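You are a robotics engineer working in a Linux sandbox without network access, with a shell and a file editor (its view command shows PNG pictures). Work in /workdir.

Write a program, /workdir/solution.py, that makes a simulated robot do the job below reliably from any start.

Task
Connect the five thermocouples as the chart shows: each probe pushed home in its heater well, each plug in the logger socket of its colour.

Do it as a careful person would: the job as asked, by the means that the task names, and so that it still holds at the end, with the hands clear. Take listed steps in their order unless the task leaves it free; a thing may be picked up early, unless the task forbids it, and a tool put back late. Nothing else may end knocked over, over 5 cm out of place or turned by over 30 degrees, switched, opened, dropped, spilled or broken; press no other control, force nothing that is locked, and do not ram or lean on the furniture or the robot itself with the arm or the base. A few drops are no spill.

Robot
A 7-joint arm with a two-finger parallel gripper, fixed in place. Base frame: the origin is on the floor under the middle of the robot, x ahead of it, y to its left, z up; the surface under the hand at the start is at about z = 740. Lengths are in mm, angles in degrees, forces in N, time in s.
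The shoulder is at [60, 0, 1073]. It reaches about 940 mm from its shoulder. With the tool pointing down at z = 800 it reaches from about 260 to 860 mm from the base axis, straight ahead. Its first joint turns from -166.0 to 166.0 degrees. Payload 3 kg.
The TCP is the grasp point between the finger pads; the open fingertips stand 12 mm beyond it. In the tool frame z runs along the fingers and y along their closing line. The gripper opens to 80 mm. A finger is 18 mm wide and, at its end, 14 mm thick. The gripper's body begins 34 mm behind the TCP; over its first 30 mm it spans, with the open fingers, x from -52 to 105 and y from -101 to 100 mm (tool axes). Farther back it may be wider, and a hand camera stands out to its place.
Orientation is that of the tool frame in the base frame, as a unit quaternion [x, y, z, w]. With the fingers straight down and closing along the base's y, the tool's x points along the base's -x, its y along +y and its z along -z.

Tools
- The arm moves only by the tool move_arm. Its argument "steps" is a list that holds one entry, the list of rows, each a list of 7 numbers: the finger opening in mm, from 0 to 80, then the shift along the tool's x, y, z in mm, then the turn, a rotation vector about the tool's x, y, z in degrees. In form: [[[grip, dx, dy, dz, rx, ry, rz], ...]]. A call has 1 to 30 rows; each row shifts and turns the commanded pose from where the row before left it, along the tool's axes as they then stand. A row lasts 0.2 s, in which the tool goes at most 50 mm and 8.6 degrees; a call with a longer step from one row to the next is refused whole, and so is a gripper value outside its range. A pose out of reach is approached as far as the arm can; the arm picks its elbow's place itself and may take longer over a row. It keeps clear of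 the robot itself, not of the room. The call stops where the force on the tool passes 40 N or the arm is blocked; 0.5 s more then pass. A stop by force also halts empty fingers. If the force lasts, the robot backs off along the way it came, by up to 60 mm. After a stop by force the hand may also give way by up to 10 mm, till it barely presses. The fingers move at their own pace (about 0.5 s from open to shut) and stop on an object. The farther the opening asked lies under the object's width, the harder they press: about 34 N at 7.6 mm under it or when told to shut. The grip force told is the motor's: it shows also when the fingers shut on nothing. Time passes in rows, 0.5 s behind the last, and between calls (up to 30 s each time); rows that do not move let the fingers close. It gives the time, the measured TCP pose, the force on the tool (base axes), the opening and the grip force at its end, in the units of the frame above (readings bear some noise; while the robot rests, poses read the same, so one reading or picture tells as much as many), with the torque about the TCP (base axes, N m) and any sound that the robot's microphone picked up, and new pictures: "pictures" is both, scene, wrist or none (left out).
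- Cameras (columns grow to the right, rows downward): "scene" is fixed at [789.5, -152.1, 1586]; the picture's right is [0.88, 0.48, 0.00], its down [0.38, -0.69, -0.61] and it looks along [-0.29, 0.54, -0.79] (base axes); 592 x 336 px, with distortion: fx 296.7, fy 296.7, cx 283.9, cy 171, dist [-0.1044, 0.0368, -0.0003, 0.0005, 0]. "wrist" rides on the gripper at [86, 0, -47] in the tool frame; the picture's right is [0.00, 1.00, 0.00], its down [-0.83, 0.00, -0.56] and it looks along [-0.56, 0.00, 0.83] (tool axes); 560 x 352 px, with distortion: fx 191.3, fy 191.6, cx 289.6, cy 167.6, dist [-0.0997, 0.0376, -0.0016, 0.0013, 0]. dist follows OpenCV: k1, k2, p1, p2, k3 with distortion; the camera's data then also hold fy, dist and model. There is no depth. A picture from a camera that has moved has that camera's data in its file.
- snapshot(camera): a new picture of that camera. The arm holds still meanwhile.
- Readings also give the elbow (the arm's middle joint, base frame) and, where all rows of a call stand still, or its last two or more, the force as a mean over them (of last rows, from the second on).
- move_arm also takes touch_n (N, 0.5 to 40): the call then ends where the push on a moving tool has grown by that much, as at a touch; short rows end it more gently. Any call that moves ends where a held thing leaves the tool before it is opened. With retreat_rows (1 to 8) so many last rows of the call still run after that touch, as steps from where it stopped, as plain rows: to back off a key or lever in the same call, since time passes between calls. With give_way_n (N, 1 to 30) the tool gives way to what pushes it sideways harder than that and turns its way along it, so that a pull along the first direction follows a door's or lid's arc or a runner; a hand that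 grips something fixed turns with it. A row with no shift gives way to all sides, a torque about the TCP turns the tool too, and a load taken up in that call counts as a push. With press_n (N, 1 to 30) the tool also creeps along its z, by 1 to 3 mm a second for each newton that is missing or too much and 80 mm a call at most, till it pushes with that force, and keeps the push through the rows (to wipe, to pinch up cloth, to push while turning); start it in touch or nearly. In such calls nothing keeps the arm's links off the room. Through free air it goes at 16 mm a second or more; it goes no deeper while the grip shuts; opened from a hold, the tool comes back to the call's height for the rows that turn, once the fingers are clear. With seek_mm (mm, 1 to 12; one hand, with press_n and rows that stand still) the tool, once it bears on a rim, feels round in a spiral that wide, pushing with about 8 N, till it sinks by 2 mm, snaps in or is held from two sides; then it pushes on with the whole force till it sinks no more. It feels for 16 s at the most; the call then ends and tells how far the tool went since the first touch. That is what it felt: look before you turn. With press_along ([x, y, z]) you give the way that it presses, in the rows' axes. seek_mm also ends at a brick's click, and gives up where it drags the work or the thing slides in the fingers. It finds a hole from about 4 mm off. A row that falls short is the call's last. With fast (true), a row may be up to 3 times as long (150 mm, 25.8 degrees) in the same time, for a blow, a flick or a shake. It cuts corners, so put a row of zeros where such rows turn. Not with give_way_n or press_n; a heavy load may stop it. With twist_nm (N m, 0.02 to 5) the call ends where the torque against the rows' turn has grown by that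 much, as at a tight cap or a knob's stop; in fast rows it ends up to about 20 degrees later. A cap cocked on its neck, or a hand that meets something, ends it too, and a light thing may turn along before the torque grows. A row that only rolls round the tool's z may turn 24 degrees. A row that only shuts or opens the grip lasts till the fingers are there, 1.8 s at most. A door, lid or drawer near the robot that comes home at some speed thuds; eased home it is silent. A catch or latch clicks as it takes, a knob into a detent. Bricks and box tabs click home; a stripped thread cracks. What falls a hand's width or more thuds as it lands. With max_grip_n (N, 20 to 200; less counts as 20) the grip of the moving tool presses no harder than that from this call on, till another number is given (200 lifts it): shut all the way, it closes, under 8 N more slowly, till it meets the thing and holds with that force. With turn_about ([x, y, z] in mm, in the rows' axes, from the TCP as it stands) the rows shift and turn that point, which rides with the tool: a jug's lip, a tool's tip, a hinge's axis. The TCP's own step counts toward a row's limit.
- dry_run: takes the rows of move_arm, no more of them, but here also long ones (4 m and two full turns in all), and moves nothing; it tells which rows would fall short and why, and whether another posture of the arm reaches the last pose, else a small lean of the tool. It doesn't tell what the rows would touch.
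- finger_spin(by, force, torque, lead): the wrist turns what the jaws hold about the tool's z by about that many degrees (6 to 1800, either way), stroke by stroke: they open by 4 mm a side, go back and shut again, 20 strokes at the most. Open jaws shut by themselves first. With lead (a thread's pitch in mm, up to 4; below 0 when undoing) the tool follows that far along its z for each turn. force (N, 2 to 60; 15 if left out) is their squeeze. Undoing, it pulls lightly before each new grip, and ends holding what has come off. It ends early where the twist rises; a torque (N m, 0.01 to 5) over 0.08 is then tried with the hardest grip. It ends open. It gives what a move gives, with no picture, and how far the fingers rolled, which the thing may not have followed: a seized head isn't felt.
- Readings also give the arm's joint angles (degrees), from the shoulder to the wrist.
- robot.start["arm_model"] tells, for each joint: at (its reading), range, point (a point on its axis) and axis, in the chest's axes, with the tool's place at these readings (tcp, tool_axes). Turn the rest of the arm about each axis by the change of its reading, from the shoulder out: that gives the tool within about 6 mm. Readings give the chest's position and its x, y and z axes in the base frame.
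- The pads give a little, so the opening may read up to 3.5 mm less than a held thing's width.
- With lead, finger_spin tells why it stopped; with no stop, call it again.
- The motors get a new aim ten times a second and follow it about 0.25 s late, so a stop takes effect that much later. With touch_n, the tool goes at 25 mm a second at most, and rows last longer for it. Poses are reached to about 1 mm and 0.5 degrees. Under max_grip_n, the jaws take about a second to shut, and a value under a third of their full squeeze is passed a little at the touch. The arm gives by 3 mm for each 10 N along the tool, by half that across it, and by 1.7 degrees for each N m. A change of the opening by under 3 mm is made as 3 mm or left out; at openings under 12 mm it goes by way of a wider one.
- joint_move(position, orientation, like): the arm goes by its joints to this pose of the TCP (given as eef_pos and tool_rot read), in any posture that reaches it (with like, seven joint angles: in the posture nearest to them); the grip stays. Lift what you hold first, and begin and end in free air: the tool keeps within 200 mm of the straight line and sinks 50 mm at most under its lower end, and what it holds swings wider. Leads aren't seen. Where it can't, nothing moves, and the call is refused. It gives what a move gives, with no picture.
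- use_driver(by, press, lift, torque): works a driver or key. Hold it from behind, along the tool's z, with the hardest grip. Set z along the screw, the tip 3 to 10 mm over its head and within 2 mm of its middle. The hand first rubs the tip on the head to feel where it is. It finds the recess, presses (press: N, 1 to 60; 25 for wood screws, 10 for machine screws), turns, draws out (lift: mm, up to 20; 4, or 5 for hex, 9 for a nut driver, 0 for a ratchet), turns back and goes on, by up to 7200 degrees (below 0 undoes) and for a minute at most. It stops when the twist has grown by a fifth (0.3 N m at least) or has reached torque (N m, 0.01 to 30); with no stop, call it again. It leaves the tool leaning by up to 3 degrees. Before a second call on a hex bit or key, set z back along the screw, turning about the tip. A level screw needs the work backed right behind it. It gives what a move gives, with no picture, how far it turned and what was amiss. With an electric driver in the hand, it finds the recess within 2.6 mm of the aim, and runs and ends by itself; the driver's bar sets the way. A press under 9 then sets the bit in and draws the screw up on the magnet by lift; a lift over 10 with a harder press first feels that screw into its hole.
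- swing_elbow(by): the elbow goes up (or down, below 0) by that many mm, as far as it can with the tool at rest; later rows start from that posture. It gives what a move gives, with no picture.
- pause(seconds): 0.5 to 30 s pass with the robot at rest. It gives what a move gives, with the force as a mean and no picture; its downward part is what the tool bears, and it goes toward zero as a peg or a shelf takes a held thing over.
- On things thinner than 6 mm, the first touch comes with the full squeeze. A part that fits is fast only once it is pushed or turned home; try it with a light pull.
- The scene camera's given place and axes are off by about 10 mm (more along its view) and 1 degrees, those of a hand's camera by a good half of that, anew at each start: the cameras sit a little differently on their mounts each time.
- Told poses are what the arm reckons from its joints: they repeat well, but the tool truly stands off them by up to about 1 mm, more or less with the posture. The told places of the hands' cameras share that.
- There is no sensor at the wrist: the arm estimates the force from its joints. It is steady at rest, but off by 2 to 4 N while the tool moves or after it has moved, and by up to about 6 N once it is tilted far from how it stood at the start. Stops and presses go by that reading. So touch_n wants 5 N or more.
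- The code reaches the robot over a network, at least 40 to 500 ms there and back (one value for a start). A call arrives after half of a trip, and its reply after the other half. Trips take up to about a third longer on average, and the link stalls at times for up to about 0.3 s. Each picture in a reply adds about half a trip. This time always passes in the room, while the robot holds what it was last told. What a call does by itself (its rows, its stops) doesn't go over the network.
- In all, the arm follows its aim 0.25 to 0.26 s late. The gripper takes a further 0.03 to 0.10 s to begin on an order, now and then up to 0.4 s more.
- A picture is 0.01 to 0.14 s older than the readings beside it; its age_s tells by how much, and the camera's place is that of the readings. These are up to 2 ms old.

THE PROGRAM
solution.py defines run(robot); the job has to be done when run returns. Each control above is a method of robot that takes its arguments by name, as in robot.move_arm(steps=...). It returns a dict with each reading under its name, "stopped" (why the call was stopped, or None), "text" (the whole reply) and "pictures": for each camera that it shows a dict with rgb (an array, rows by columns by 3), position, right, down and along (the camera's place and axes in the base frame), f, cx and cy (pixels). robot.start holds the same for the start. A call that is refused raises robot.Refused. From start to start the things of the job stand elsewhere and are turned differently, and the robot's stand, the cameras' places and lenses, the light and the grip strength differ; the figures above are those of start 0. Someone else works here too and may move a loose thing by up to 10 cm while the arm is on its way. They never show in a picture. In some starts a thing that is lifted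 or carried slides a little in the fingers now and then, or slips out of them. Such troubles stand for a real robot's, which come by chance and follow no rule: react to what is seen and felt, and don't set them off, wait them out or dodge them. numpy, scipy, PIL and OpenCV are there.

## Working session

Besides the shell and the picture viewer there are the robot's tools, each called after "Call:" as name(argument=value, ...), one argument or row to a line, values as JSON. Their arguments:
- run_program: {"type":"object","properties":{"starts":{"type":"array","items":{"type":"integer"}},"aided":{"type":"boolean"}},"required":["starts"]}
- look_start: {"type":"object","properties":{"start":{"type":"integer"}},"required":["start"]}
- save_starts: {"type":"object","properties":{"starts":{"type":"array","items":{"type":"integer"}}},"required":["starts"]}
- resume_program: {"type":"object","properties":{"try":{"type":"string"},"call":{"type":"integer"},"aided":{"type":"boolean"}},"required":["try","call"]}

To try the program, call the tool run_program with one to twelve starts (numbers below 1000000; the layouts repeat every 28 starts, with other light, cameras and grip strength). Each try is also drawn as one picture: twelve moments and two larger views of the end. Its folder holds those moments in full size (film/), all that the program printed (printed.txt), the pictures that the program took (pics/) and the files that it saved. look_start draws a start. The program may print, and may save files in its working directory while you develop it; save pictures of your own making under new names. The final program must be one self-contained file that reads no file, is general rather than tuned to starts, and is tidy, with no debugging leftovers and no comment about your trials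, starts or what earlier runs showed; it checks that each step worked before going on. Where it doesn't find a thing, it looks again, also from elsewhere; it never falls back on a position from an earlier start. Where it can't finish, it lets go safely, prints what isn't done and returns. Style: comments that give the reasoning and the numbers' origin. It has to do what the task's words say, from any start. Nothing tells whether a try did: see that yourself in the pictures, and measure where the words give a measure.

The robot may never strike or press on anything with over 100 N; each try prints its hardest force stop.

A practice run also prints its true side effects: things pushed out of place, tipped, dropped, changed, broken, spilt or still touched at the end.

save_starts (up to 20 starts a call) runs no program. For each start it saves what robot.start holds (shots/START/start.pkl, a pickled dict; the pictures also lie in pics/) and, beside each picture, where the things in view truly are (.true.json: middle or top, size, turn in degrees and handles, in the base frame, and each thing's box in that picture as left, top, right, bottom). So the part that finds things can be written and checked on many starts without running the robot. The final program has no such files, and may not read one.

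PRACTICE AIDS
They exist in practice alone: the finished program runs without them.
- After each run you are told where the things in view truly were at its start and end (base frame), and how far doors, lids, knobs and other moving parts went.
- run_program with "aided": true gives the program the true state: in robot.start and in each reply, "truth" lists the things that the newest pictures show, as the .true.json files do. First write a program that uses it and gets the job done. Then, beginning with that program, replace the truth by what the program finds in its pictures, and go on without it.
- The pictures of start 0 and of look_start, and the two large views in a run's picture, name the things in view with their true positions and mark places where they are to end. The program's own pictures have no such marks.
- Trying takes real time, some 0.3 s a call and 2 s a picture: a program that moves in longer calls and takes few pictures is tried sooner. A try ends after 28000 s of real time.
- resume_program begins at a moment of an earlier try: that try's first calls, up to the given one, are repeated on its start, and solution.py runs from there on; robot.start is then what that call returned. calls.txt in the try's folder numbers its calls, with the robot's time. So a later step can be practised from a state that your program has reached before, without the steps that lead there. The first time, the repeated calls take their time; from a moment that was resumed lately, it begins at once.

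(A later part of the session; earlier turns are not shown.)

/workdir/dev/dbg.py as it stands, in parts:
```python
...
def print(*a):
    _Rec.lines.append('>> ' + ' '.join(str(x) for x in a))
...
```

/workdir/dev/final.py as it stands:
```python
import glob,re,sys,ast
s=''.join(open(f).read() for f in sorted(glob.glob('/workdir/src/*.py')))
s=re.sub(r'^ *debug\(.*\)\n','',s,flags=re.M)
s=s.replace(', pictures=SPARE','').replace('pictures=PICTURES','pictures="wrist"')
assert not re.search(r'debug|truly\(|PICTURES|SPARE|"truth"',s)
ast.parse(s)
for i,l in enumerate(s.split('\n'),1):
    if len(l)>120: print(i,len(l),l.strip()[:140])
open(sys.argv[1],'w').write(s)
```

```bash
cd /workdir/runs; python3 - <<'EOF'
import glob,re,collections
import numpy as np
d=[];p=[]
for f in sorted(glob.glob('0[345]*_start*/trace.txt')):
    L=[l[3:].strip() for l in open(f) if l.startswith('>> ')]
    what=None
    for i,l in enumerate(L):
        if l.startswith('=='): what=l.split()[2]
        if l.startswith('pushed') and L[i-1].startswith('entered') and 'snap' not in l:
            x=float(l.split()[1])
            if what=='plug' and L[i+1].startswith('pushed'):
                d.append(x)
                if x>6.6: print(f.split('/')[0],' | '.join(t[:34] for t in L[i-1:i+3]))
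            if what=='probe' and (x>8 or x<-3): p.append(f.split('/')[0]+' '+' | '.join(t[:34] for t in L[i-1:i+3]))
print(np.histogram(d,np.arange(-10,13,2))); print(len(p)); print('\n'.join(p[-22:]))
EOF
grep -n "^PLUG\|^PROBE\|CABLE_LENGTH =" ../src/*.py
```

```text
040_start529 entered -2 0 4.6 [ 0.8 -0.4 -2.2] | pushed 6.9 [-3.7  1.6  0.4] | pushed 6.6 [-4.   0.6  0.3] | entered 2 0 0.7 [ 0.2 -0.9  0.5]
052_start712 entered -4.5 0 4.8 [ 0.6 -0.6  0.3 | pushed 9.7 [ 1.8 -1.3 -0.7] | pushed -9.9 [-3.4 -0.8  1.7] | out None T[-20  -5 -27] y-23.0 t79
(array([ 1,  0,  0,  0,  0,  9, 13, 16,  4,  1,  0]), array([-10,  -8,  -6,  -4,  -2,   0,   2,   4,   6,   8,  10,  12]))
17
033_start1 entered -8 0 12.2 [ 1.6 -2.1  2. ] | pushed 14.4 [-1.4 -1.1 -2.3] | pressed 854.1 [-0.5 -4.1 21.5] sna | out 0.8 T[ 0 -1  1] y137.0 t0
033_start11 entered 4 0 20.7 [-6.3 -3.7 -4.1] | pushed 8.9 [10.  -2.5 -1.1] | pressed 851.7 [ 1.9 -3.1 21.2] sna | out -0.2 T[ 0 -1  0] y136.0 t0
040_start512 entered -4 0 12.3 [-0.8 -4.3 -2.6] | pushed 22.2 [ 0.6 -4.  -4.8] | pressed 853.6 [ 1.1 -4.7 10.1] sna | out 0.8 T[ 0 -1  0] y137.0 t0
040_start521 entered -10 0 16.7 [ 2.6  1.8 -4.6 | pushed 17.6 [ 1.4  2.2 -7.6] | pressed 851.1 [-6.7 -4.1 20.6] sna | out -0.5 T[0 1 0] y-75.0 t0
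040_start521 entered 0 0 16.5 [ 1.   0.5 -3.3] | pushed 11.6 [-2.2  0.3 -4.9] | pressed 852.1 [-3.6 -2.3 20.6] sna | out -0.8 T[0 1 0] y136.0 t0
040_start521 entered -4.5 0 14.4 [-0.2 -0.1 -2. | pushed -10.4 [-16.3   1.4  -3.3] | out None T[  2  -3 -15] y145.0 t87 | out None T[  2  -3 -15] y145.0 t87
041_start521 entered -4 0 16.2 [ 1.3 -0.1 -1.9] | pushed -9.7 [-1.2  0.2 -2.1] | purple probe: it has toppled in th | while laying it back: the hand was
046_start172 entered 0 0 11.2 [-2.4  0.1  1.6] | pushed 22.1 [-1.3  0.6 -0.2] | pressed 874.8 [ 1.4  1.4 21.3] | pressed 851.5 [-0.2  0.5 30.2] sna
047_start172 entered -4.5 0 21.9 [-0.3  0.3  0. | pushed -12.2 [-16.4   2.2   5.7] | out None T[ 2 -2 27] y-44.0 t84 | out None T[ 2 -2 27] y-44.0 t84
049_start513 entered 0 0 15.0 [-3.2  0.6  2.4] | pushed 11.2 [ 0.9  3.3 -1.1] | pressed 854.9 [-3.8  1.  20.5] | pressed 854.5 [-1.   0.9 31. ]
049_start513 entered 0 0 17.9 [-3.8  1.8  2.2] | pushed 12.7 [-4.1  1.6 -1.8] | pressed 854.8 [-3.8  1.  19.6] sna | out 1.5 T[ 0  0 -1] y-17.0 t1
049_start520 entered 0 0 18.6 [-2.8 -2.2 -2.2] | pushed 12.1 [ 1.1 -1.2 -0.1] | pressed 852.5 [-4.1 -2.2 21.9] sna | out -0.2 T[ 0  0 -2] y106.0 t0
049_start520 entered 0 0 19.2 [-3.9 -2.1 -0. ] | pushed 11.8 [ 0.7 -2.3 -1.4] | pressed 853.4 [-0.4 -0.7 21.2] sna | out 0.8 T[ 0  0 -2] y137.0 t0
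049_start520 entered 0 0 13.7 [ 1.8 -1.3 -0.3] | pushed 8.7 [ 7.2  0.4 -1.5] | pressed 853.4 [-2.4 -2.  21.6] sna | out 0.2 T[ 0  0 -1] y137.0 t0
049_start520 entered 0 0 18.7 [0.6 1.  1.3] | pushed 13.5 [ 0.7  1.  -3.5] | pressed 852.7 [-1.9 -4.5 21.5] sna | out -0.2 T[ 0  1 -1] y135.0 t0
049_start531 entered 0 0 16.6 [-3.7 -0.4  1.3] | pushed 11.7 [-2.2 -0.6 -2.1] | pressed 851.8 [-0.4 -1.8 21.8] sna | out -0.8 T[ 0  2 -1] y104.0 t0
052_start705 entered 1 -1.7 11.7 [-2.  -2.3 -3. | pushed 24.6 [-1.4 -1.1 -5.3] | pressed 855.3 [-3.4 -4.1  8.3] sna | out 0.0 T[ 0  0 -1] y136.0 t0
../src/40_leads.py:13:CABLE_RADIUS, CABLE_LENGTH = 1.75, 400.0
../src/40_leads.py:15:PLUG = Shape("plug", (17.0, 12.5, 6.5), 15.0,
../src/40_leads.py:18:PROBE = Shape("probe", (22.5, 7.0, 7.0), 36.0,
../src/50_plan.py:5:PROBE_LEAN = 45.0
```

```bash
cd /workdir/dev; python3 final.py /workdir/dev/final_e.py; cp final_e.py ../solution.py; python3 -m py_compile ../solution.py && echo ok; rm -rf ../__pycache__; diff final_d.py final_e.py
```

```text
ok
1551a1552,1555
> class Lost(Trouble):
>     """The part is nowhere to be seen; it may turn up once the others have gone."""
> 
> 
1636c1640
<         raise Trouble("it is nowhere to be seen")
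---
>         raise Lost("it is nowhere to be seen")
2053c2057
<             if key in self.room.seated or (steps > 1 and key not in self.room.loose):
---
>             if key in self.room.seated:
2055a2060,2061
>             if isinstance(trouble, Lost) and misses:
>                 return
```

Call:
run_program(
  starts=[224,225,226,227,228,229,230,231,232,233,234,235],
)

```text
start 224: the program ran to its end; ended at 1000 s after 321 calls; force stops 0; side effects: none; picture: runs/053_start224/film.png
truly, at the start (base frame, mm): yellow thermocouple lead middle [704.0, 56.0, 742.0]; thermocouple plug middle [730.0, 189.0, 746.0], turned -20.0 degrees; thermocouple probe middle [773.0, 179.0, 747.0], turned -20.0 degrees; black thermocouple lead middle [280.0, 407.0, 742.0]; thermocouple plug middle [349.0, 525.0, 746.0], turned -21.0 degrees; thermocouple probe middle [310.0, 546.0, 747.0], turned -21.0 degrees; blue thermocouple lead middle [120.0, 615.0, 742.0]; thermocouple plug middle [231.0, 693.0, 746.0], turned -46.0 degrees; thermocouple probe middle [204.0, 728.0, 747.0], turned -46.0 degrees; purple thermocouple lead middle [586.0, 265.0, 742.0]; thermocouple plug middle [706.0, 335.0, 746.0], turned -83.0 degrees; thermocouple probe middle [716.0, 292.0, 747.0], turned -83.0 degrees; orange thermocouple lead middle [155.0, 481.0, 742.0]; thermocouple plug middle [254.0, 575.0, 746.0], turned -37.0 degrees; thermocouple probe middle [222.0, 605.0, 747.0], turned -37.0 degrees
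truly, at the end (base frame, mm): yellow thermocouple lead middle [500.0, 382.0, 817.0]; thermocouple plug middle [396.0, 430.0, 776.0], turned -45.0 degrees; thermocouple probe middle [597.0, 439.0, 837.0], turned 139.0 degrees; black thermocouple lead middle [425.0, 492.0, 803.0]; thermocouple plug middle [429.0, 397.0, 776.0], turned -45.0 degrees; thermocouple probe middle [508.0, 529.0, 837.0], turned 136.0 degrees; blue thermocouple lead middle [549.0, 351.0, 825.0]; thermocouple plug middle [463.0, 364.0, 776.0], turned -45.0 degrees; thermocouple probe middle [627.0, 410.0, 837.0], turned 135.0 degrees; purple thermocouple lead middle [515.0, 376.0, 817.0]; thermocouple plug middle [496.0, 331.0, 776.0], turned -45.0 degrees; thermocouple probe middle [538.0, 499.0, 837.0], turned 165.0 degrees; orange thermocouple lead middle [497.0, 384.0, 826.0]; thermocouple plug middle [528.0, 298.0, 776.0], turned -47.0 degrees; thermocouple probe middle [568.0, 469.0, 837.0], turned 132.0 degrees
purple plug: the hand was stopped in row 6: the held thing left the tool; the commanded pose is now the measured one
All five thermocouples are connected.

start 225: the program ran to its end; ended at 1191 s after 414 calls; force stops 0; side effects: none; picture: runs/053_start225/film.png
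truly, at the start (base frame, mm): yellow thermocouple lead middle [569.0, 83.0, 742.0]; thermocouple plug middle [610.0, 213.0, 746.0], turned -27.0 degrees; thermocouple probe middle [652.0, 198.0, 747.0], turned -27.0 degrees; black thermocouple lead middle [151.0, 481.0, 741.0]; thermocouple plug middle [270.0, 547.0, 746.0], turned -52.0 degrees; thermocouple probe middle [247.0, 585.0, 747.0], turned -52.0 degrees; blue thermocouple lead middle [98.0, 676.0, 742.0]; thermocouple plug middle [200.0, 767.0, 746.0], turned -39.0 degrees; thermocouple probe middle [169.0, 798.0, 747.0], turned -39.0 degrees; purple thermocouple lead middle [533.0, 274.0, 742.0]; thermocouple plug middle [623.0, 376.0, 746.0], turned -50.0 degrees; thermocouple probe middle [655.0, 346.0, 747.0], turned -50.0 degrees; orange thermocouple lead middle [246.0, 667.0, 742.0]; thermocouple plug middle [339.0, 769.0, 746.0], turned -29.0 degrees; thermocouple probe middle [303.0, 795.0, 747.0], turned -29.0 degrees
truly, at the end (base frame, mm): yellow thermocouple lead middle [428.0, 453.0, 816.0]; thermocouple plug middle [326.0, 501.0, 776.0], turned -45.0 degrees; thermocouple probe middle [527.0, 510.0, 837.0], turned 135.0 degrees; black thermocouple lead middle [414.0, 480.0, 845.0]; thermocouple plug middle [359.0, 468.0, 776.0], turned -45.0 degrees; thermocouple probe middle [438.0, 599.0, 837.0], turned 135.0 degrees; blue thermocouple lead middle [485.0, 416.0, 822.0]; thermocouple plug middle [392.0, 435.0, 776.0], turned -45.0 degrees; thermocouple probe middle [556.0, 480.0, 837.0], turned 140.0 degrees; purple thermocouple lead middle [400.0, 501.0, 823.0]; thermocouple plug middle [425.0, 402.0, 776.0], turned -45.0 degrees; thermocouple probe middle [467.0, 569.0, 837.0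], turned 135.0 degrees; orange thermocouple lead middle [427.0, 457.0, 828.0]; thermocouple plug middle [458.0, 368.0, 776.0], turned -45.0 degrees; thermocouple probe middle [497.0, 540.0, 837.0], turned 133.0 degrees
black plug: it does not go in
blue probe: the fingers did not get all the way down
All five thermocouples are connected.

start 226: the program ran to its end; ended at 1105 s after 350 calls; force stops 0; side effects: none; picture: runs/053_start226/film.png
truly, at the start (base frame, mm): yellow thermocouple lead middle [776.0, 121.0, 742.0]; thermocouple plug middle [821.0, 249.0, 746.0], turned -29.0 degrees; thermocouple probe middle [862.0, 233.0, 747.0], turned -29.0 degrees; black thermocouple lead middle [350.0, 469.0, 742.0]; thermocouple plug middle [462.0, 549.0, 746.0], turned -46.0 degrees; thermocouple probe middle [435.0, 583.0, 747.0], turned -46.0 degrees; blue thermocouple lead middle [140.0, 640.0, 742.0]; thermocouple plug middle [272.0, 675.0, 746.0], turned -66.0 degrees; thermocouple probe middle [259.0, 717.0, 747.0], turned -66.0 degrees; purple thermocouple lead middle [681.0, 253.0, 742.0]; thermocouple plug middle [782.0, 345.0, 746.0], turned -57.0 degrees; thermocouple probe middle [810.0, 310.0, 747.0], turned -57.0 degrees; orange thermocouple lead middle [286.0, 629.0, 742.0]; thermocouple plug middle [420.0, 649.0, 746.0], turned -75.0 degrees; thermocouple probe middle [414.0, 693.0, 747.0], turned -75.0 degrees
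truly, at the end (base frame, mm): yellow thermocouple lead middle [572.0, 382.0, 818.0]; thermocouple plug middle [467.0, 430.0, 776.0], turned -45.0 degrees; thermocouple probe middle [668.0, 439.0, 837.0], turned 136.0 degrees; black thermocouple lead middle [477.0, 493.0, 815.0]; thermocouple plug middle [500.0, 397.0, 776.0], turned -45.0 degrees; thermocouple probe middle [579.0, 528.0, 837.0], turned 160.0 degrees; blue thermocouple lead middle [628.0, 343.0, 822.0]; thermocouple plug middle [534.0, 364.0, 776.0], turned -45.0 degrees; thermocouple probe middle [698.0, 409.0, 837.0], turned 134.0 degrees; purple thermocouple lead middle [628.0, 370.0, 846.0]; thermocouple plug middle [567.0, 331.0, 776.0], turned -45.0 degrees; thermocouple probe middle [609.0, 499.0, 837.0], turned 134.0 degrees; orange thermocouple lead middle [559.0, 401.0, 820.0]; thermocouple plug middle [600.0, 297.0, 776.0], turned -45.0 degrees; thermocouple probe middle [638.0, 469.0, 837.0], turned 160.0 degrees
All five thermocouples are connected.

start 227: the program ran to its end; ended at 1153 s after 356 calls; force stops 0; side effects: none; picture: runs/053_start227/film.png
truly, at the start (base frame, mm): yellow thermocouple lead middle [821.0, 126.0, 742.0]; thermocouple plug middle [870.0, 254.0, 746.0], turned -30.0 degrees; thermocouple probe middle [910.0, 236.0, 747.0], turned -30.0 degrees; black thermocouple lead middle [352.0, 429.0, 742.0]; thermocouple plug middle [454.0, 520.0, 746.0], turned -39.0 degrees; thermocouple probe middle [423.0, 552.0, 747.0], turned -39.0 degrees; blue thermocouple lead middle [394.0, 699.0, 742.0]; thermocouple plug middle [529.0, 719.0, 746.0], turned -72.0 degrees; thermocouple probe middle [521.0, 762.0, 747.0], turned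 -72.0 degrees; purple thermocouple lead middle [634.0, 228.0, 742.0]; thermocouple plug middle [745.0, 308.0, 746.0], turned -64.0 degrees; thermocouple probe middle [769.0, 270.0, 747.0], turned -64.0 degrees; orange thermocouple lead middle [204.0, 548.0, 740.0]; thermocouple plug middle [335.0, 587.0, 746.0], turned -64.0 degrees; thermocouple probe middle [320.0, 629.0, 747.0], turned -64.0 degrees
truly, at the end (base frame, mm): yellow thermocouple lead middle [608.0, 418.0, 817.0]; thermocouple plug middle [503.0, 465.0, 776.0], turned -45.0 degrees; thermocouple probe middle [704.0, 474.0, 837.0], turned 130.0 degrees; black thermocouple lead middle [518.0, 529.0, 811.0]; thermocouple plug middle [536.0, 432.0, 776.0], turned -45.0 degrees; thermocouple probe middle [615.0, 564.0, 837.0], turned 166.0 degrees; blue thermocouple lead middle [648.0, 390.0, 821.0]; thermocouple plug middle [569.0, 399.0, 776.0], turned -45.0 degrees; thermocouple probe middle [733.0, 445.0, 837.0], turned 136.0 degrees; purple thermocouple lead middle [579.0, 467.0, 824.0]; thermocouple plug middle [602.0, 366.0, 776.0], turned -45.0 degrees; thermocouple probe middle [644.0, 534.0, 837.0], turned 137.0 degrees; orange thermocouple lead middle [602.0, 419.0, 829.0]; thermocouple plug middle [635.0, 333.0, 776.0], turned -45.0 degrees; thermocouple probe middle [674.0, 504.0, 837.0], turned 164.0 degrees
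All five thermocouples are connected.

start 228: the program ran to its end; ended at 1089 s after 368 calls; force stops 0; side effects: none; picture: runs/053_start228/film.png
truly, at the start (base frame, mm): yellow thermocouple lead middle [834.0, 134.0, 742.0]; thermocouple plug middle [828.0, 270.0, 746.0], turned -7.0 degrees; thermocouple probe middle [872.0, 270.0, 747.0], turned -7.0 degrees; black thermocouple lead middle [364.0, 590.0, 742.0]; thermocouple plug middle [483.0, 656.0, 746.0], turned -52.0 degrees; thermocouple probe middle [460.0, 694.0, 747.0], turned -52.0 degrees; blue thermocouple lead middle [183.0, 630.0, 743.0]; thermocouple plug middle [282.0, 723.0, 746.0], turned -41.0 degrees; thermocouple probe middle [251.0, 755.0, 747.0], turned -37.0 degrees; purple thermocouple lead middle [522.0, 159.0, 740.0]; thermocouple plug middle [624.0, 249.0, 746.0], turned -58.0 degrees; thermocouple probe middle [652.0, 215.0, 747.0], turned -58.0 degrees; orange thermocouple lead middle [211.0, 583.0, 743.0]; thermocouple plug middle [336.0, 644.0, 746.0], turned -57.0 degrees; thermocouple probe middle [311.0, 677.0, 747.0], turned -53.0 degrees
truly, at the end (base frame, mm): yellow thermocouple lead middle [541.0, 419.0, 816.0]; thermocouple plug middle [431.0, 466.0, 776.0], turned -45.0 degrees; thermocouple probe middle [633.0, 475.0, 837.0], turned 137.0 degrees; black thermocouple lead middle [458.0, 530.0, 813.0]; thermocouple plug middle [465.0, 432.0, 776.0], turned -45.0 degrees; thermocouple probe middle [544.0, 564.0, 837.0], turned 136.0 degrees; blue thermocouple lead middle [546.0, 427.0, 822.0]; thermocouple plug middle [498.0, 399.0, 776.0], turned -46.0 degrees; thermocouple probe middle [662.0, 445.0, 837.0], turned 78.0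 degrees; purple thermocouple lead middle [584.0, 396.0, 841.0]; thermocouple plug middle [531.0, 366.0, 776.0], turned -45.0 degrees; thermocouple probe middle [573.0, 534.0, 837.0], turned 133.0 degrees; orange thermocouple lead middle [546.0, 420.0, 832.0]; thermocouple plug middle [565.0, 333.0, 776.0], turned -45.0 degrees; thermocouple probe middle [603.0, 504.0, 837.0], turned -56.0 degrees
orange probe: the fingers did not get all the way down
All five thermocouples are connected.

start 229: the program ran to its end; ended at 1075 s after 331 calls; force stops 1, the hardest at 40 N; side effects: none; picture: runs/053_start229/film.png
truly, at the start (base frame, mm): yellow thermocouple lead middle [575.0, 83.0, 742.0]; thermocouple plug middle [687.0, 160.0, 746.0], turned -64.0 degrees; thermocouple probe middle [711.0, 123.0, 747.0], turned -64.0 degrees; black thermocouple lead middle [302.0, 444.0, 742.0]; thermocouple plug middle [394.0, 545.0, 746.0], turned -33.0 degrees; thermocouple probe middle [360.0, 573.0, 747.0], turned -33.0 degrees; blue thermocouple lead middle [119.0, 630.0, 742.0]; thermocouple plug middle [237.0, 698.0, 746.0], turned -51.0 degrees; thermocouple probe middle [214.0, 735.0, 747.0], turned -51.0 degrees; purple thermocouple lead middle [451.0, 83.0, 739.0]; thermocouple plug middle [540.0, 186.0, 746.0], turned -50.0 degrees; thermocouple probe middle [573.0, 156.0, 747.0], turned -50.0 degrees; orange thermocouple lead middle [122.0, 468.0, 742.0]; thermocouple plug middle [240.0, 537.0, 746.0], turned -51.0 degrees; thermocouple probe middle [216.0, 574.0, 747.0], turned -51.0 degrees
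truly, at the end (base frame, mm): yellow thermocouple lead middle [465.0, 349.0, 816.0]; thermocouple plug middle [361.0, 395.0, 776.0], turned -45.0 degrees; thermocouple probe middle [562.0, 404.0, 837.0], turned 131.0 degrees; black thermocouple lead middle [386.0, 454.0, 801.0]; thermocouple plug middle [394.0, 362.0, 776.0], turned -45.0 degrees; thermocouple probe middle [473.0, 493.0, 837.0], turned 135.0 degrees; blue thermocouple lead middle [491.0, 372.0, 829.0]; thermocouple plug middle [427.0, 328.0, 776.0], turned -45.0 degrees; thermocouple probe middle [592.0, 374.0, 837.0], turned 134.0 degrees; purple thermocouple lead middle [436.0, 395.0, 822.0]; thermocouple plug middle [461.0, 295.0, 776.0], turned -45.0 degrees; thermocouple probe middle [503.0, 463.0, 837.0], turned 136.0 degrees; orange thermocouple lead middle [465.0, 351.0, 822.0]; thermocouple plug middle [494.0, 262.0, 776.0], turned -45.0 degrees; thermocouple probe middle [533.0, 433.0, 837.0], turned 134.0 degrees
All five thermocouples are connected.

start 230: the program ran to its end; ended at 1649 s after 528 calls; force stops 0; side effects: none; picture: runs/053_start230/film.png
truly, at the start (base frame, mm): yellow thermocouple lead middle [710.0, 232.0, 742.0]; thermocouple plug middle [806.0, 332.0, 746.0], turned -58.0 degrees; thermocouple probe middle [834.0, 297.0, 747.0], turned -58.0 degrees; black thermocouple lead middle [256.0, 401.0, 742.0]; thermocouple plug middle [340.0, 509.0, 746.0], turned -29.0 degrees; thermocouple probe middle [304.0, 535.0, 747.0], turned -29.0 degrees; blue thermocouple lead middle [215.0, 701.0, 742.0]; thermocouple plug middle [335.0, 765.0, 746.0], turned -53.0 degrees; thermocouple probe middle [313.0, 804.0, 747.0], turned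 -53.0 degrees; purple thermocouple lead middle [581.0, 162.0, 742.0]; thermocouple plug middle [638.0, 286.0, 746.0], turned -34.0 degrees; thermocouple probe middle [677.0, 266.0, 747.0], turned -34.0 degrees; orange thermocouple lead middle [307.0, 593.0, 742.0]; thermocouple plug middle [436.0, 638.0, 746.0], turned -62.0 degrees; thermocouple probe middle [419.0, 679.0, 747.0], turned -62.0 degrees
truly, at the end (base frame, mm): yellow thermocouple lead middle [515.0, 374.0, 814.0]; thermocouple plug middle [396.0, 430.0, 776.0], turned -45.0 degrees; thermocouple probe middle [598.0, 439.0, 837.0], turned 106.0 degrees; black thermocouple lead middle [474.0, 403.0, 858.0]; thermocouple plug middle [429.0, 397.0, 776.0], turned -45.0 degrees; thermocouple probe middle [508.0, 528.0, 837.0], turned 109.0 degrees; blue thermocouple lead middle [535.0, 365.0, 829.0]; thermocouple plug middle [463.0, 364.0, 776.0], turned -45.0 degrees; thermocouple probe middle [627.0, 409.0, 837.0], turned 138.0 degrees; purple thermocouple lead middle [472.0, 426.0, 824.0]; thermocouple plug middle [496.0, 331.0, 776.0], turned -45.0 degrees; thermocouple probe middle [538.0, 499.0, 837.0], turned 134.0 degrees; orange thermocouple lead middle [479.0, 395.0, 820.0]; thermocouple plug middle [529.0, 297.0, 776.0], turned -45.0 degrees; thermocouple probe middle [568.0, 469.0, 837.0], turned 168.0 degrees
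yellow plug: it does not go in
black probe: it does not go in
All five thermocouples are connected.

start 231: the program ran to its end; ended at 1358 s after 501 calls; force stops 0; side effects: none; picture: runs/053_start231/film.png
truly, at the start (base frame, mm): yellow thermocouple lead middle [627.0, 31.0, 744.0]; thermocouple plug middle [731.0, 118.0, 746.0], turned -58.0 degrees; thermocouple probe middle [760.0, 84.0, 747.0], turned -60.0 degrees; black thermocouple lead middle [280.0, 425.0, 743.0]; thermocouple plug middle [399.0, 490.0, 746.0], turned -53.0 degrees; thermocouple probe middle [377.0, 528.0, 747.0], turned -50.0 degrees; blue thermocouple lead middle [301.0, 619.0, 742.0]; thermocouple plug middle [428.0, 674.0, 746.0], turned -43.0 degrees; thermocouple probe middle [399.0, 708.0, 747.0], turned -43.0 degrees; purple thermocouple lead middle [594.0, 27.0, 744.0]; thermocouple plug middle [604.0, 161.0, 746.0], turned -17.0 degrees; thermocouple probe middle [649.0, 159.0, 747.0], turned -15.0 degrees; orange thermocouple lead middle [234.0, 447.0, 743.0]; thermocouple plug middle [319.0, 554.0, 746.0], turned -33.0 degrees; thermocouple probe middle [283.0, 578.0, 747.0], turned -26.0 degrees
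truly, at the end (base frame, mm): yellow thermocouple lead middle [502.0, 316.0, 815.0]; thermocouple plug middle [396.0, 360.0, 776.0], turned -45.0 degrees; thermocouple probe middle [597.0, 369.0, 837.0], turned 133.0 degrees; black thermocouple lead middle [460.0, 364.0, 819.0]; thermocouple plug middle [430.0, 326.0, 776.0], turned -45.0 degrees; thermocouple probe middle [508.0, 458.0, 837.0], turned -162.0 degrees; blue thermocouple lead middle [529.0, 341.0, 829.0]; thermocouple plug middle [463.0, 293.0, 776.0], turned -45.0 degrees; thermocouple probe middle [627.0, 339.0, 837.0], turned 135.0 degrees; purple thermocouple lead middle [477.0, 347.0, 830.0]; thermocouple plug middle [496.0, 260.0, 776.0], turned -45.0 degrees; thermocouple probe middle [538.0, 428.0, 837.0], turned 136.0 degrees; orange thermocouple lead middle [507.0, 310.0, 816.0]; thermocouple plug middle [529.0, 227.0, 776.0], turned -45.0 degrees; thermocouple probe middle [568.0, 398.0, 837.0], turned 79.0 degrees
orange plug: it does not go in
All five thermocouples are connected.

start 232: the program ran to its end; ended at 1181 s after 388 calls; force stops 0; side effects: none; picture: runs/053_start232/film.png
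truly, at the start (base frame, mm): yellow thermocouple lead middle [579.0, 107.0, 742.0]; thermocouple plug middle [600.0, 242.0, 746.0], turned -18.0 degrees; thermocouple probe middle [643.0, 233.0, 747.0], turned -18.0 degrees; black thermocouple lead middle [152.0, 487.0, 742.0]; thermocouple plug middle [262.0, 573.0, 746.0], turned -56.0 degrees; thermocouple probe middle [228.0, 599.0, 747.0], turned -44.0 degrees; blue thermocouple lead middle [284.0, 725.0, 747.0]; thermocouple plug middle [391.0, 787.0, 746.0], turned -10.0 degrees; thermocouple probe middle [349.0, 799.0, 747.0], turned -10.0 degrees; purple thermocouple lead middle [586.0, 294.0, 742.0]; thermocouple plug middle [662.0, 405.0, 746.0], turned -39.0 degrees; thermocouple probe middle [699.0, 381.0, 747.0], turned -39.0 degrees; orange thermocouple lead middle [149.0, 608.0, 742.0]; thermocouple plug middle [246.0, 703.0, 746.0], turned -38.0 degrees; thermocouple probe middle [214.0, 734.0, 747.0], turned -36.0 degrees; wiring chart middle [671.0, 685.0, 873.0], turned -42.0 degrees
truly, at the end (base frame, mm): yellow thermocouple lead middle [428.0, 459.0, 818.0]; thermocouple plug middle [325.0, 501.0, 776.0], turned -45.0 degrees; thermocouple probe middle [527.0, 510.0, 837.0], turned 123.0 degrees; black thermocouple lead middle [355.0, 561.0, 803.0]; thermocouple plug middle [359.0, 468.0, 776.0], turned -45.0 degrees; thermocouple probe middle [438.0, 599.0, 837.0], turned 136.0 degrees; blue thermocouple lead middle [453.0, 483.0, 835.0]; thermocouple plug middle [392.0, 435.0, 776.0], turned -45.0 degrees; thermocouple probe middle [556.0, 480.0, 837.0], turned 135.0 degrees; purple thermocouple lead middle [393.0, 500.0, 818.0]; thermocouple plug middle [425.0, 401.0, 776.0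], turned -45.0 degrees; thermocouple probe middle [467.0, 569.0, 837.0], turned 136.0 degrees; orange thermocouple lead middle [427.0, 462.0, 818.0]; thermocouple plug middle [458.0, 368.0, 776.0], turned -45.0 degrees; thermocouple probe middle [497.0, 540.0, 837.0], turned 136.0 degrees
All five thermocouples are connected.

start 233: the program ran to its end; ended at 1140 s after 364 calls; force stops 0; side effects: none; picture: runs/053_start233/film.png
truly, at the start (base frame, mm): yellow thermocouple lead middle [746.0, 221.0, 742.0]; thermocouple plug middle [824.0, 332.0, 746.0], turned -69.0 degrees; thermocouple probe middle [844.0, 293.0, 747.0], turned -69.0 degrees; black thermocouple lead middle [354.0, 281.0, 742.0]; thermocouple plug middle [402.0, 410.0, 746.0], turned -11.0 degrees; thermocouple probe middle [360.0, 423.0, 747.0], turned -11.0 degrees; blue thermocouple lead middle [167.0, 551.0, 742.0]; thermocouple plug middle [263.0, 648.0, 746.0], turned -35.0 degrees; thermocouple probe middle [230.0, 678.0, 747.0], turned -35.0 degrees; purple thermocouple lead middle [572.0, 167.0, 742.0]; thermocouple plug middle [688.0, 240.0, 746.0], turned -67.0 degrees; thermocouple probe middle [709.0, 201.0, 747.0], turned -67.0 degrees; orange thermocouple lead middle [375.0, 580.0, 742.0]; thermocouple plug middle [458.0, 689.0, 746.0], turned -28.0 degrees; thermocouple probe middle [422.0, 714.0, 747.0], turned -28.0 degrees
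truly, at the end (base frame, mm): yellow thermocouple lead middle [546.0, 338.0, 811.0]; thermocouple plug middle [431.0, 395.0, 776.0], turned -45.0 degrees; thermocouple probe middle [633.0, 404.0, 837.0], turned 75.0 degrees; black thermocouple lead middle [536.0, 382.0, 837.0]; thermocouple plug middle [465.0, 362.0, 776.0], turned -45.0 degrees; thermocouple probe middle [544.0, 493.0, 837.0], turned 139.0 degrees; blue thermocouple lead middle [575.0, 334.0, 829.0]; thermocouple plug middle [498.0, 329.0, 776.0], turned -45.0 degrees; thermocouple probe middle [662.0, 374.0, 837.0], turned -122.0 degrees; purple thermocouple lead middle [481.0, 389.0, 825.0]; thermocouple plug middle [531.0, 295.0, 776.0], turned -45.0 degrees; thermocouple probe middle [573.0, 463.0, 837.0], turned -125.0 degrees; orange thermocouple lead middle [522.0, 366.0, 816.0]; thermocouple plug middle [565.0, 262.0, 776.0], turned -45.0 degrees; thermocouple probe middle [603.0, 434.0, 837.0], turned 169.0 degrees
All five thermocouples are connected.

start 234: the program ran to its end; ended at 995 s after 336 calls; force stops 0; side effects: none; picture: runs/053_start234/film.png
truly, at the start (base frame, mm): yellow thermocouple lead middle [822.0, 17.0, 742.0]; thermocouple plug middle [833.0, 153.0, 746.0], turned -14.0 degrees; thermocouple probe middle [877.0, 148.0, 747.0], turned -14.0 degrees; black thermocouple lead middle [413.0, 431.0, 742.0]; thermocouple plug middle [507.0, 531.0, 746.0], turned -34.0 degrees; thermocouple probe middle [473.0, 559.0, 747.0], turned -34.0 degrees; blue thermocouple lead middle [256.0, 581.0, 742.0]; thermocouple plug middle [343.0, 686.0, 746.0], turned -31.0 degrees; thermocouple probe middle [308.0, 712.0, 747.0], turned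 -31.0 degrees; purple thermocouple lead middle [667.0, 172.0, 742.0]; thermocouple plug middle [777.0, 253.0, 746.0], turned -63.0 degrees; thermocouple probe middle [801.0, 216.0, 747.0], turned -63.0 degrees; orange thermocouple lead middle [301.0, 518.0, 742.0]; thermocouple plug middle [421.0, 583.0, 746.0], turned -53.0 degrees; thermocouple probe middle [398.0, 621.0, 747.0], turned -53.0 degrees
truly, at the end (base frame, mm): yellow thermocouple lead middle [642.0, 383.0, 817.0]; thermocouple plug middle [538.0, 430.0, 776.0], turned -45.0 degrees; thermocouple probe middle [739.0, 439.0, 837.0], turned 134.0 degrees; black thermocouple lead middle [566.0, 494.0, 803.0]; thermocouple plug middle [571.0, 397.0, 776.0], turned -45.0 degrees; thermocouple probe middle [650.0, 529.0, 837.0], turned 135.0 degrees; blue thermocouple lead middle [696.0, 343.0, 822.0]; thermocouple plug middle [604.0, 364.0, 776.0], turned -45.0 degrees; thermocouple probe middle [769.0, 410.0, 837.0], turned 135.0 degrees; purple thermocouple lead middle [690.0, 362.0, 842.0]; thermocouple plug middle [637.0, 331.0, 776.0], turned -45.0 degrees; thermocouple probe middle [680.0, 499.0, 837.0], turned 135.0 degrees; orange thermocouple lead middle [635.0, 382.0, 830.0]; thermocouple plug middle [671.0, 297.0, 776.0], turned -45.0 degrees; thermocouple probe middle [709.0, 469.0, 837.0], turned 135.0 degrees
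purple plug: it does not go in
All five thermocouples are connected.

start 235: the program ran to its end; ended at 1091 s after 379 calls; force stops 0; side effects: none; picture: runs/053_start235/film.png
truly, at the start (base frame, mm): yellow thermocouple lead middle [565.0, 130.0, 742.0]; thermocouple plug middle [659.0, 229.0, 746.0], turned -53.0 degrees; thermocouple probe middle [690.0, 198.0, 747.0], turned -53.0 degrees; black thermocouple lead middle [256.0, 416.0, 742.0]; thermocouple plug middle [304.0, 544.0, 746.0], turned -12.0 degrees; thermocouple probe middle [262.0, 557.0, 747.0], turned -12.0 degrees; blue thermocouple lead middle [47.0, 613.0, 742.0]; thermocouple plug middle [159.0, 692.0, 746.0], turned -46.0 degrees; thermocouple probe middle [132.0, 727.0, 747.0], turned -46.0 degrees; purple thermocouple lead middle [517.0, 262.0, 742.0]; thermocouple plug middle [628.0, 342.0, 746.0], turned -64.0 degrees; thermocouple probe middle [652.0, 304.0, 747.0], turned -64.0 degrees; orange thermocouple lead middle [274.0, 621.0, 742.0]; thermocouple plug middle [402.0, 671.0, 746.0], turned -55.0 degrees; thermocouple probe middle [381.0, 710.0, 747.0], turned -55.0 degrees
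truly, at the end (base frame, mm): yellow thermocouple lead middle [464.0, 417.0, 817.0]; thermocouple plug middle [361.0, 466.0, 776.0], turned -45.0 degrees; thermocouple probe middle [562.0, 475.0, 837.0], turned 131.0 degrees; black thermocouple lead middle [420.0, 448.0, 865.0]; thermocouple plug middle [394.0, 432.0, 776.0], turned -45.0 degrees; thermocouple probe middle [473.0, 564.0, 837.0], turned 139.0 degrees; blue thermocouple lead middle [520.0, 380.0, 822.0]; thermocouple plug middle [427.0, 399.0, 776.0], turned -45.0 degrees; thermocouple probe middle [592.0, 445.0, 837.0], turned 135.0 degrees; purple thermocouple lead middle [422.0, 455.0, 827.0]; thermocouple plug middle [461.0, 366.0, 776.0], turned -45.0 degrees; thermocouple probe middle [503.0, 534.0, 837.0], turned -124.0 degrees; orange thermocouple lead middle [450.0, 437.0, 817.0]; thermocouple plug middle [494.0, 333.0, 776.0], turned -45.0 degrees; thermocouple probe middle [532.0, 504.0, 837.0], turned 155.0 degrees
All five thermocouples are connected.
```

```bash
cd /workdir; rm -f v/a.png; python3 - <<'EOF'
import cv2,glob,numpy as np
ims=[]
for s in (224,228,230,231):
    f=sorted(glob.glob(f'runs/053_start{s}/pics/*_wrist.png'),key=lambda p:int(p.split('/')[-1].split('_')[0]))
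    im=cv2.imread(f[-5])[20:300,130:450]; im=cv2.resize(im,None,fx=2.2,fy=2.2,interpolation=cv2.INTER_CUBIC); cv2.putText(im,str(s),(5,22),0,.8,(0,0,255),2); ims.append(im)
cv2.imwrite('v/a.png',np.vstack([np.hstack(ims[:2]),np.hstack(ims[2:])]))
EOF
cmp solution.py runs/053_start224/solution.py && cmp solution.py dev/final_e.py && echo "solution.py is the tested file"; grep -c -E "debug|truth|open\(" solution.py
```

```text
solution.py is the tested file
0
```

View /workdir/v/a.png

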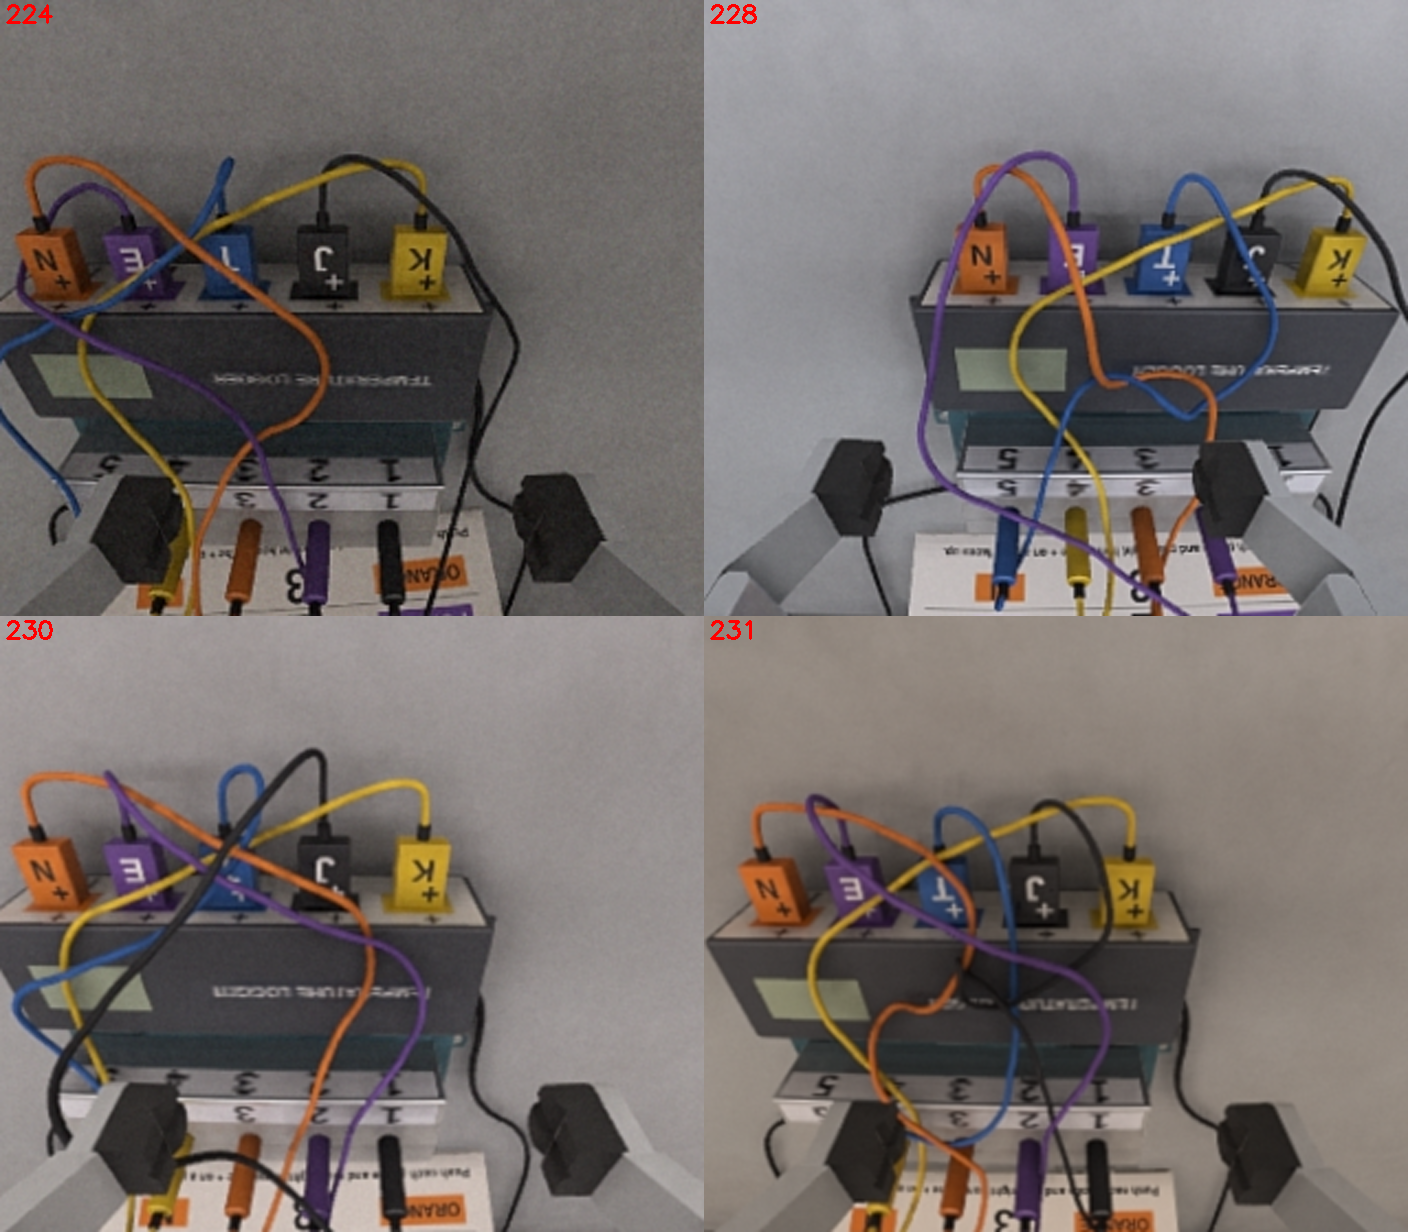

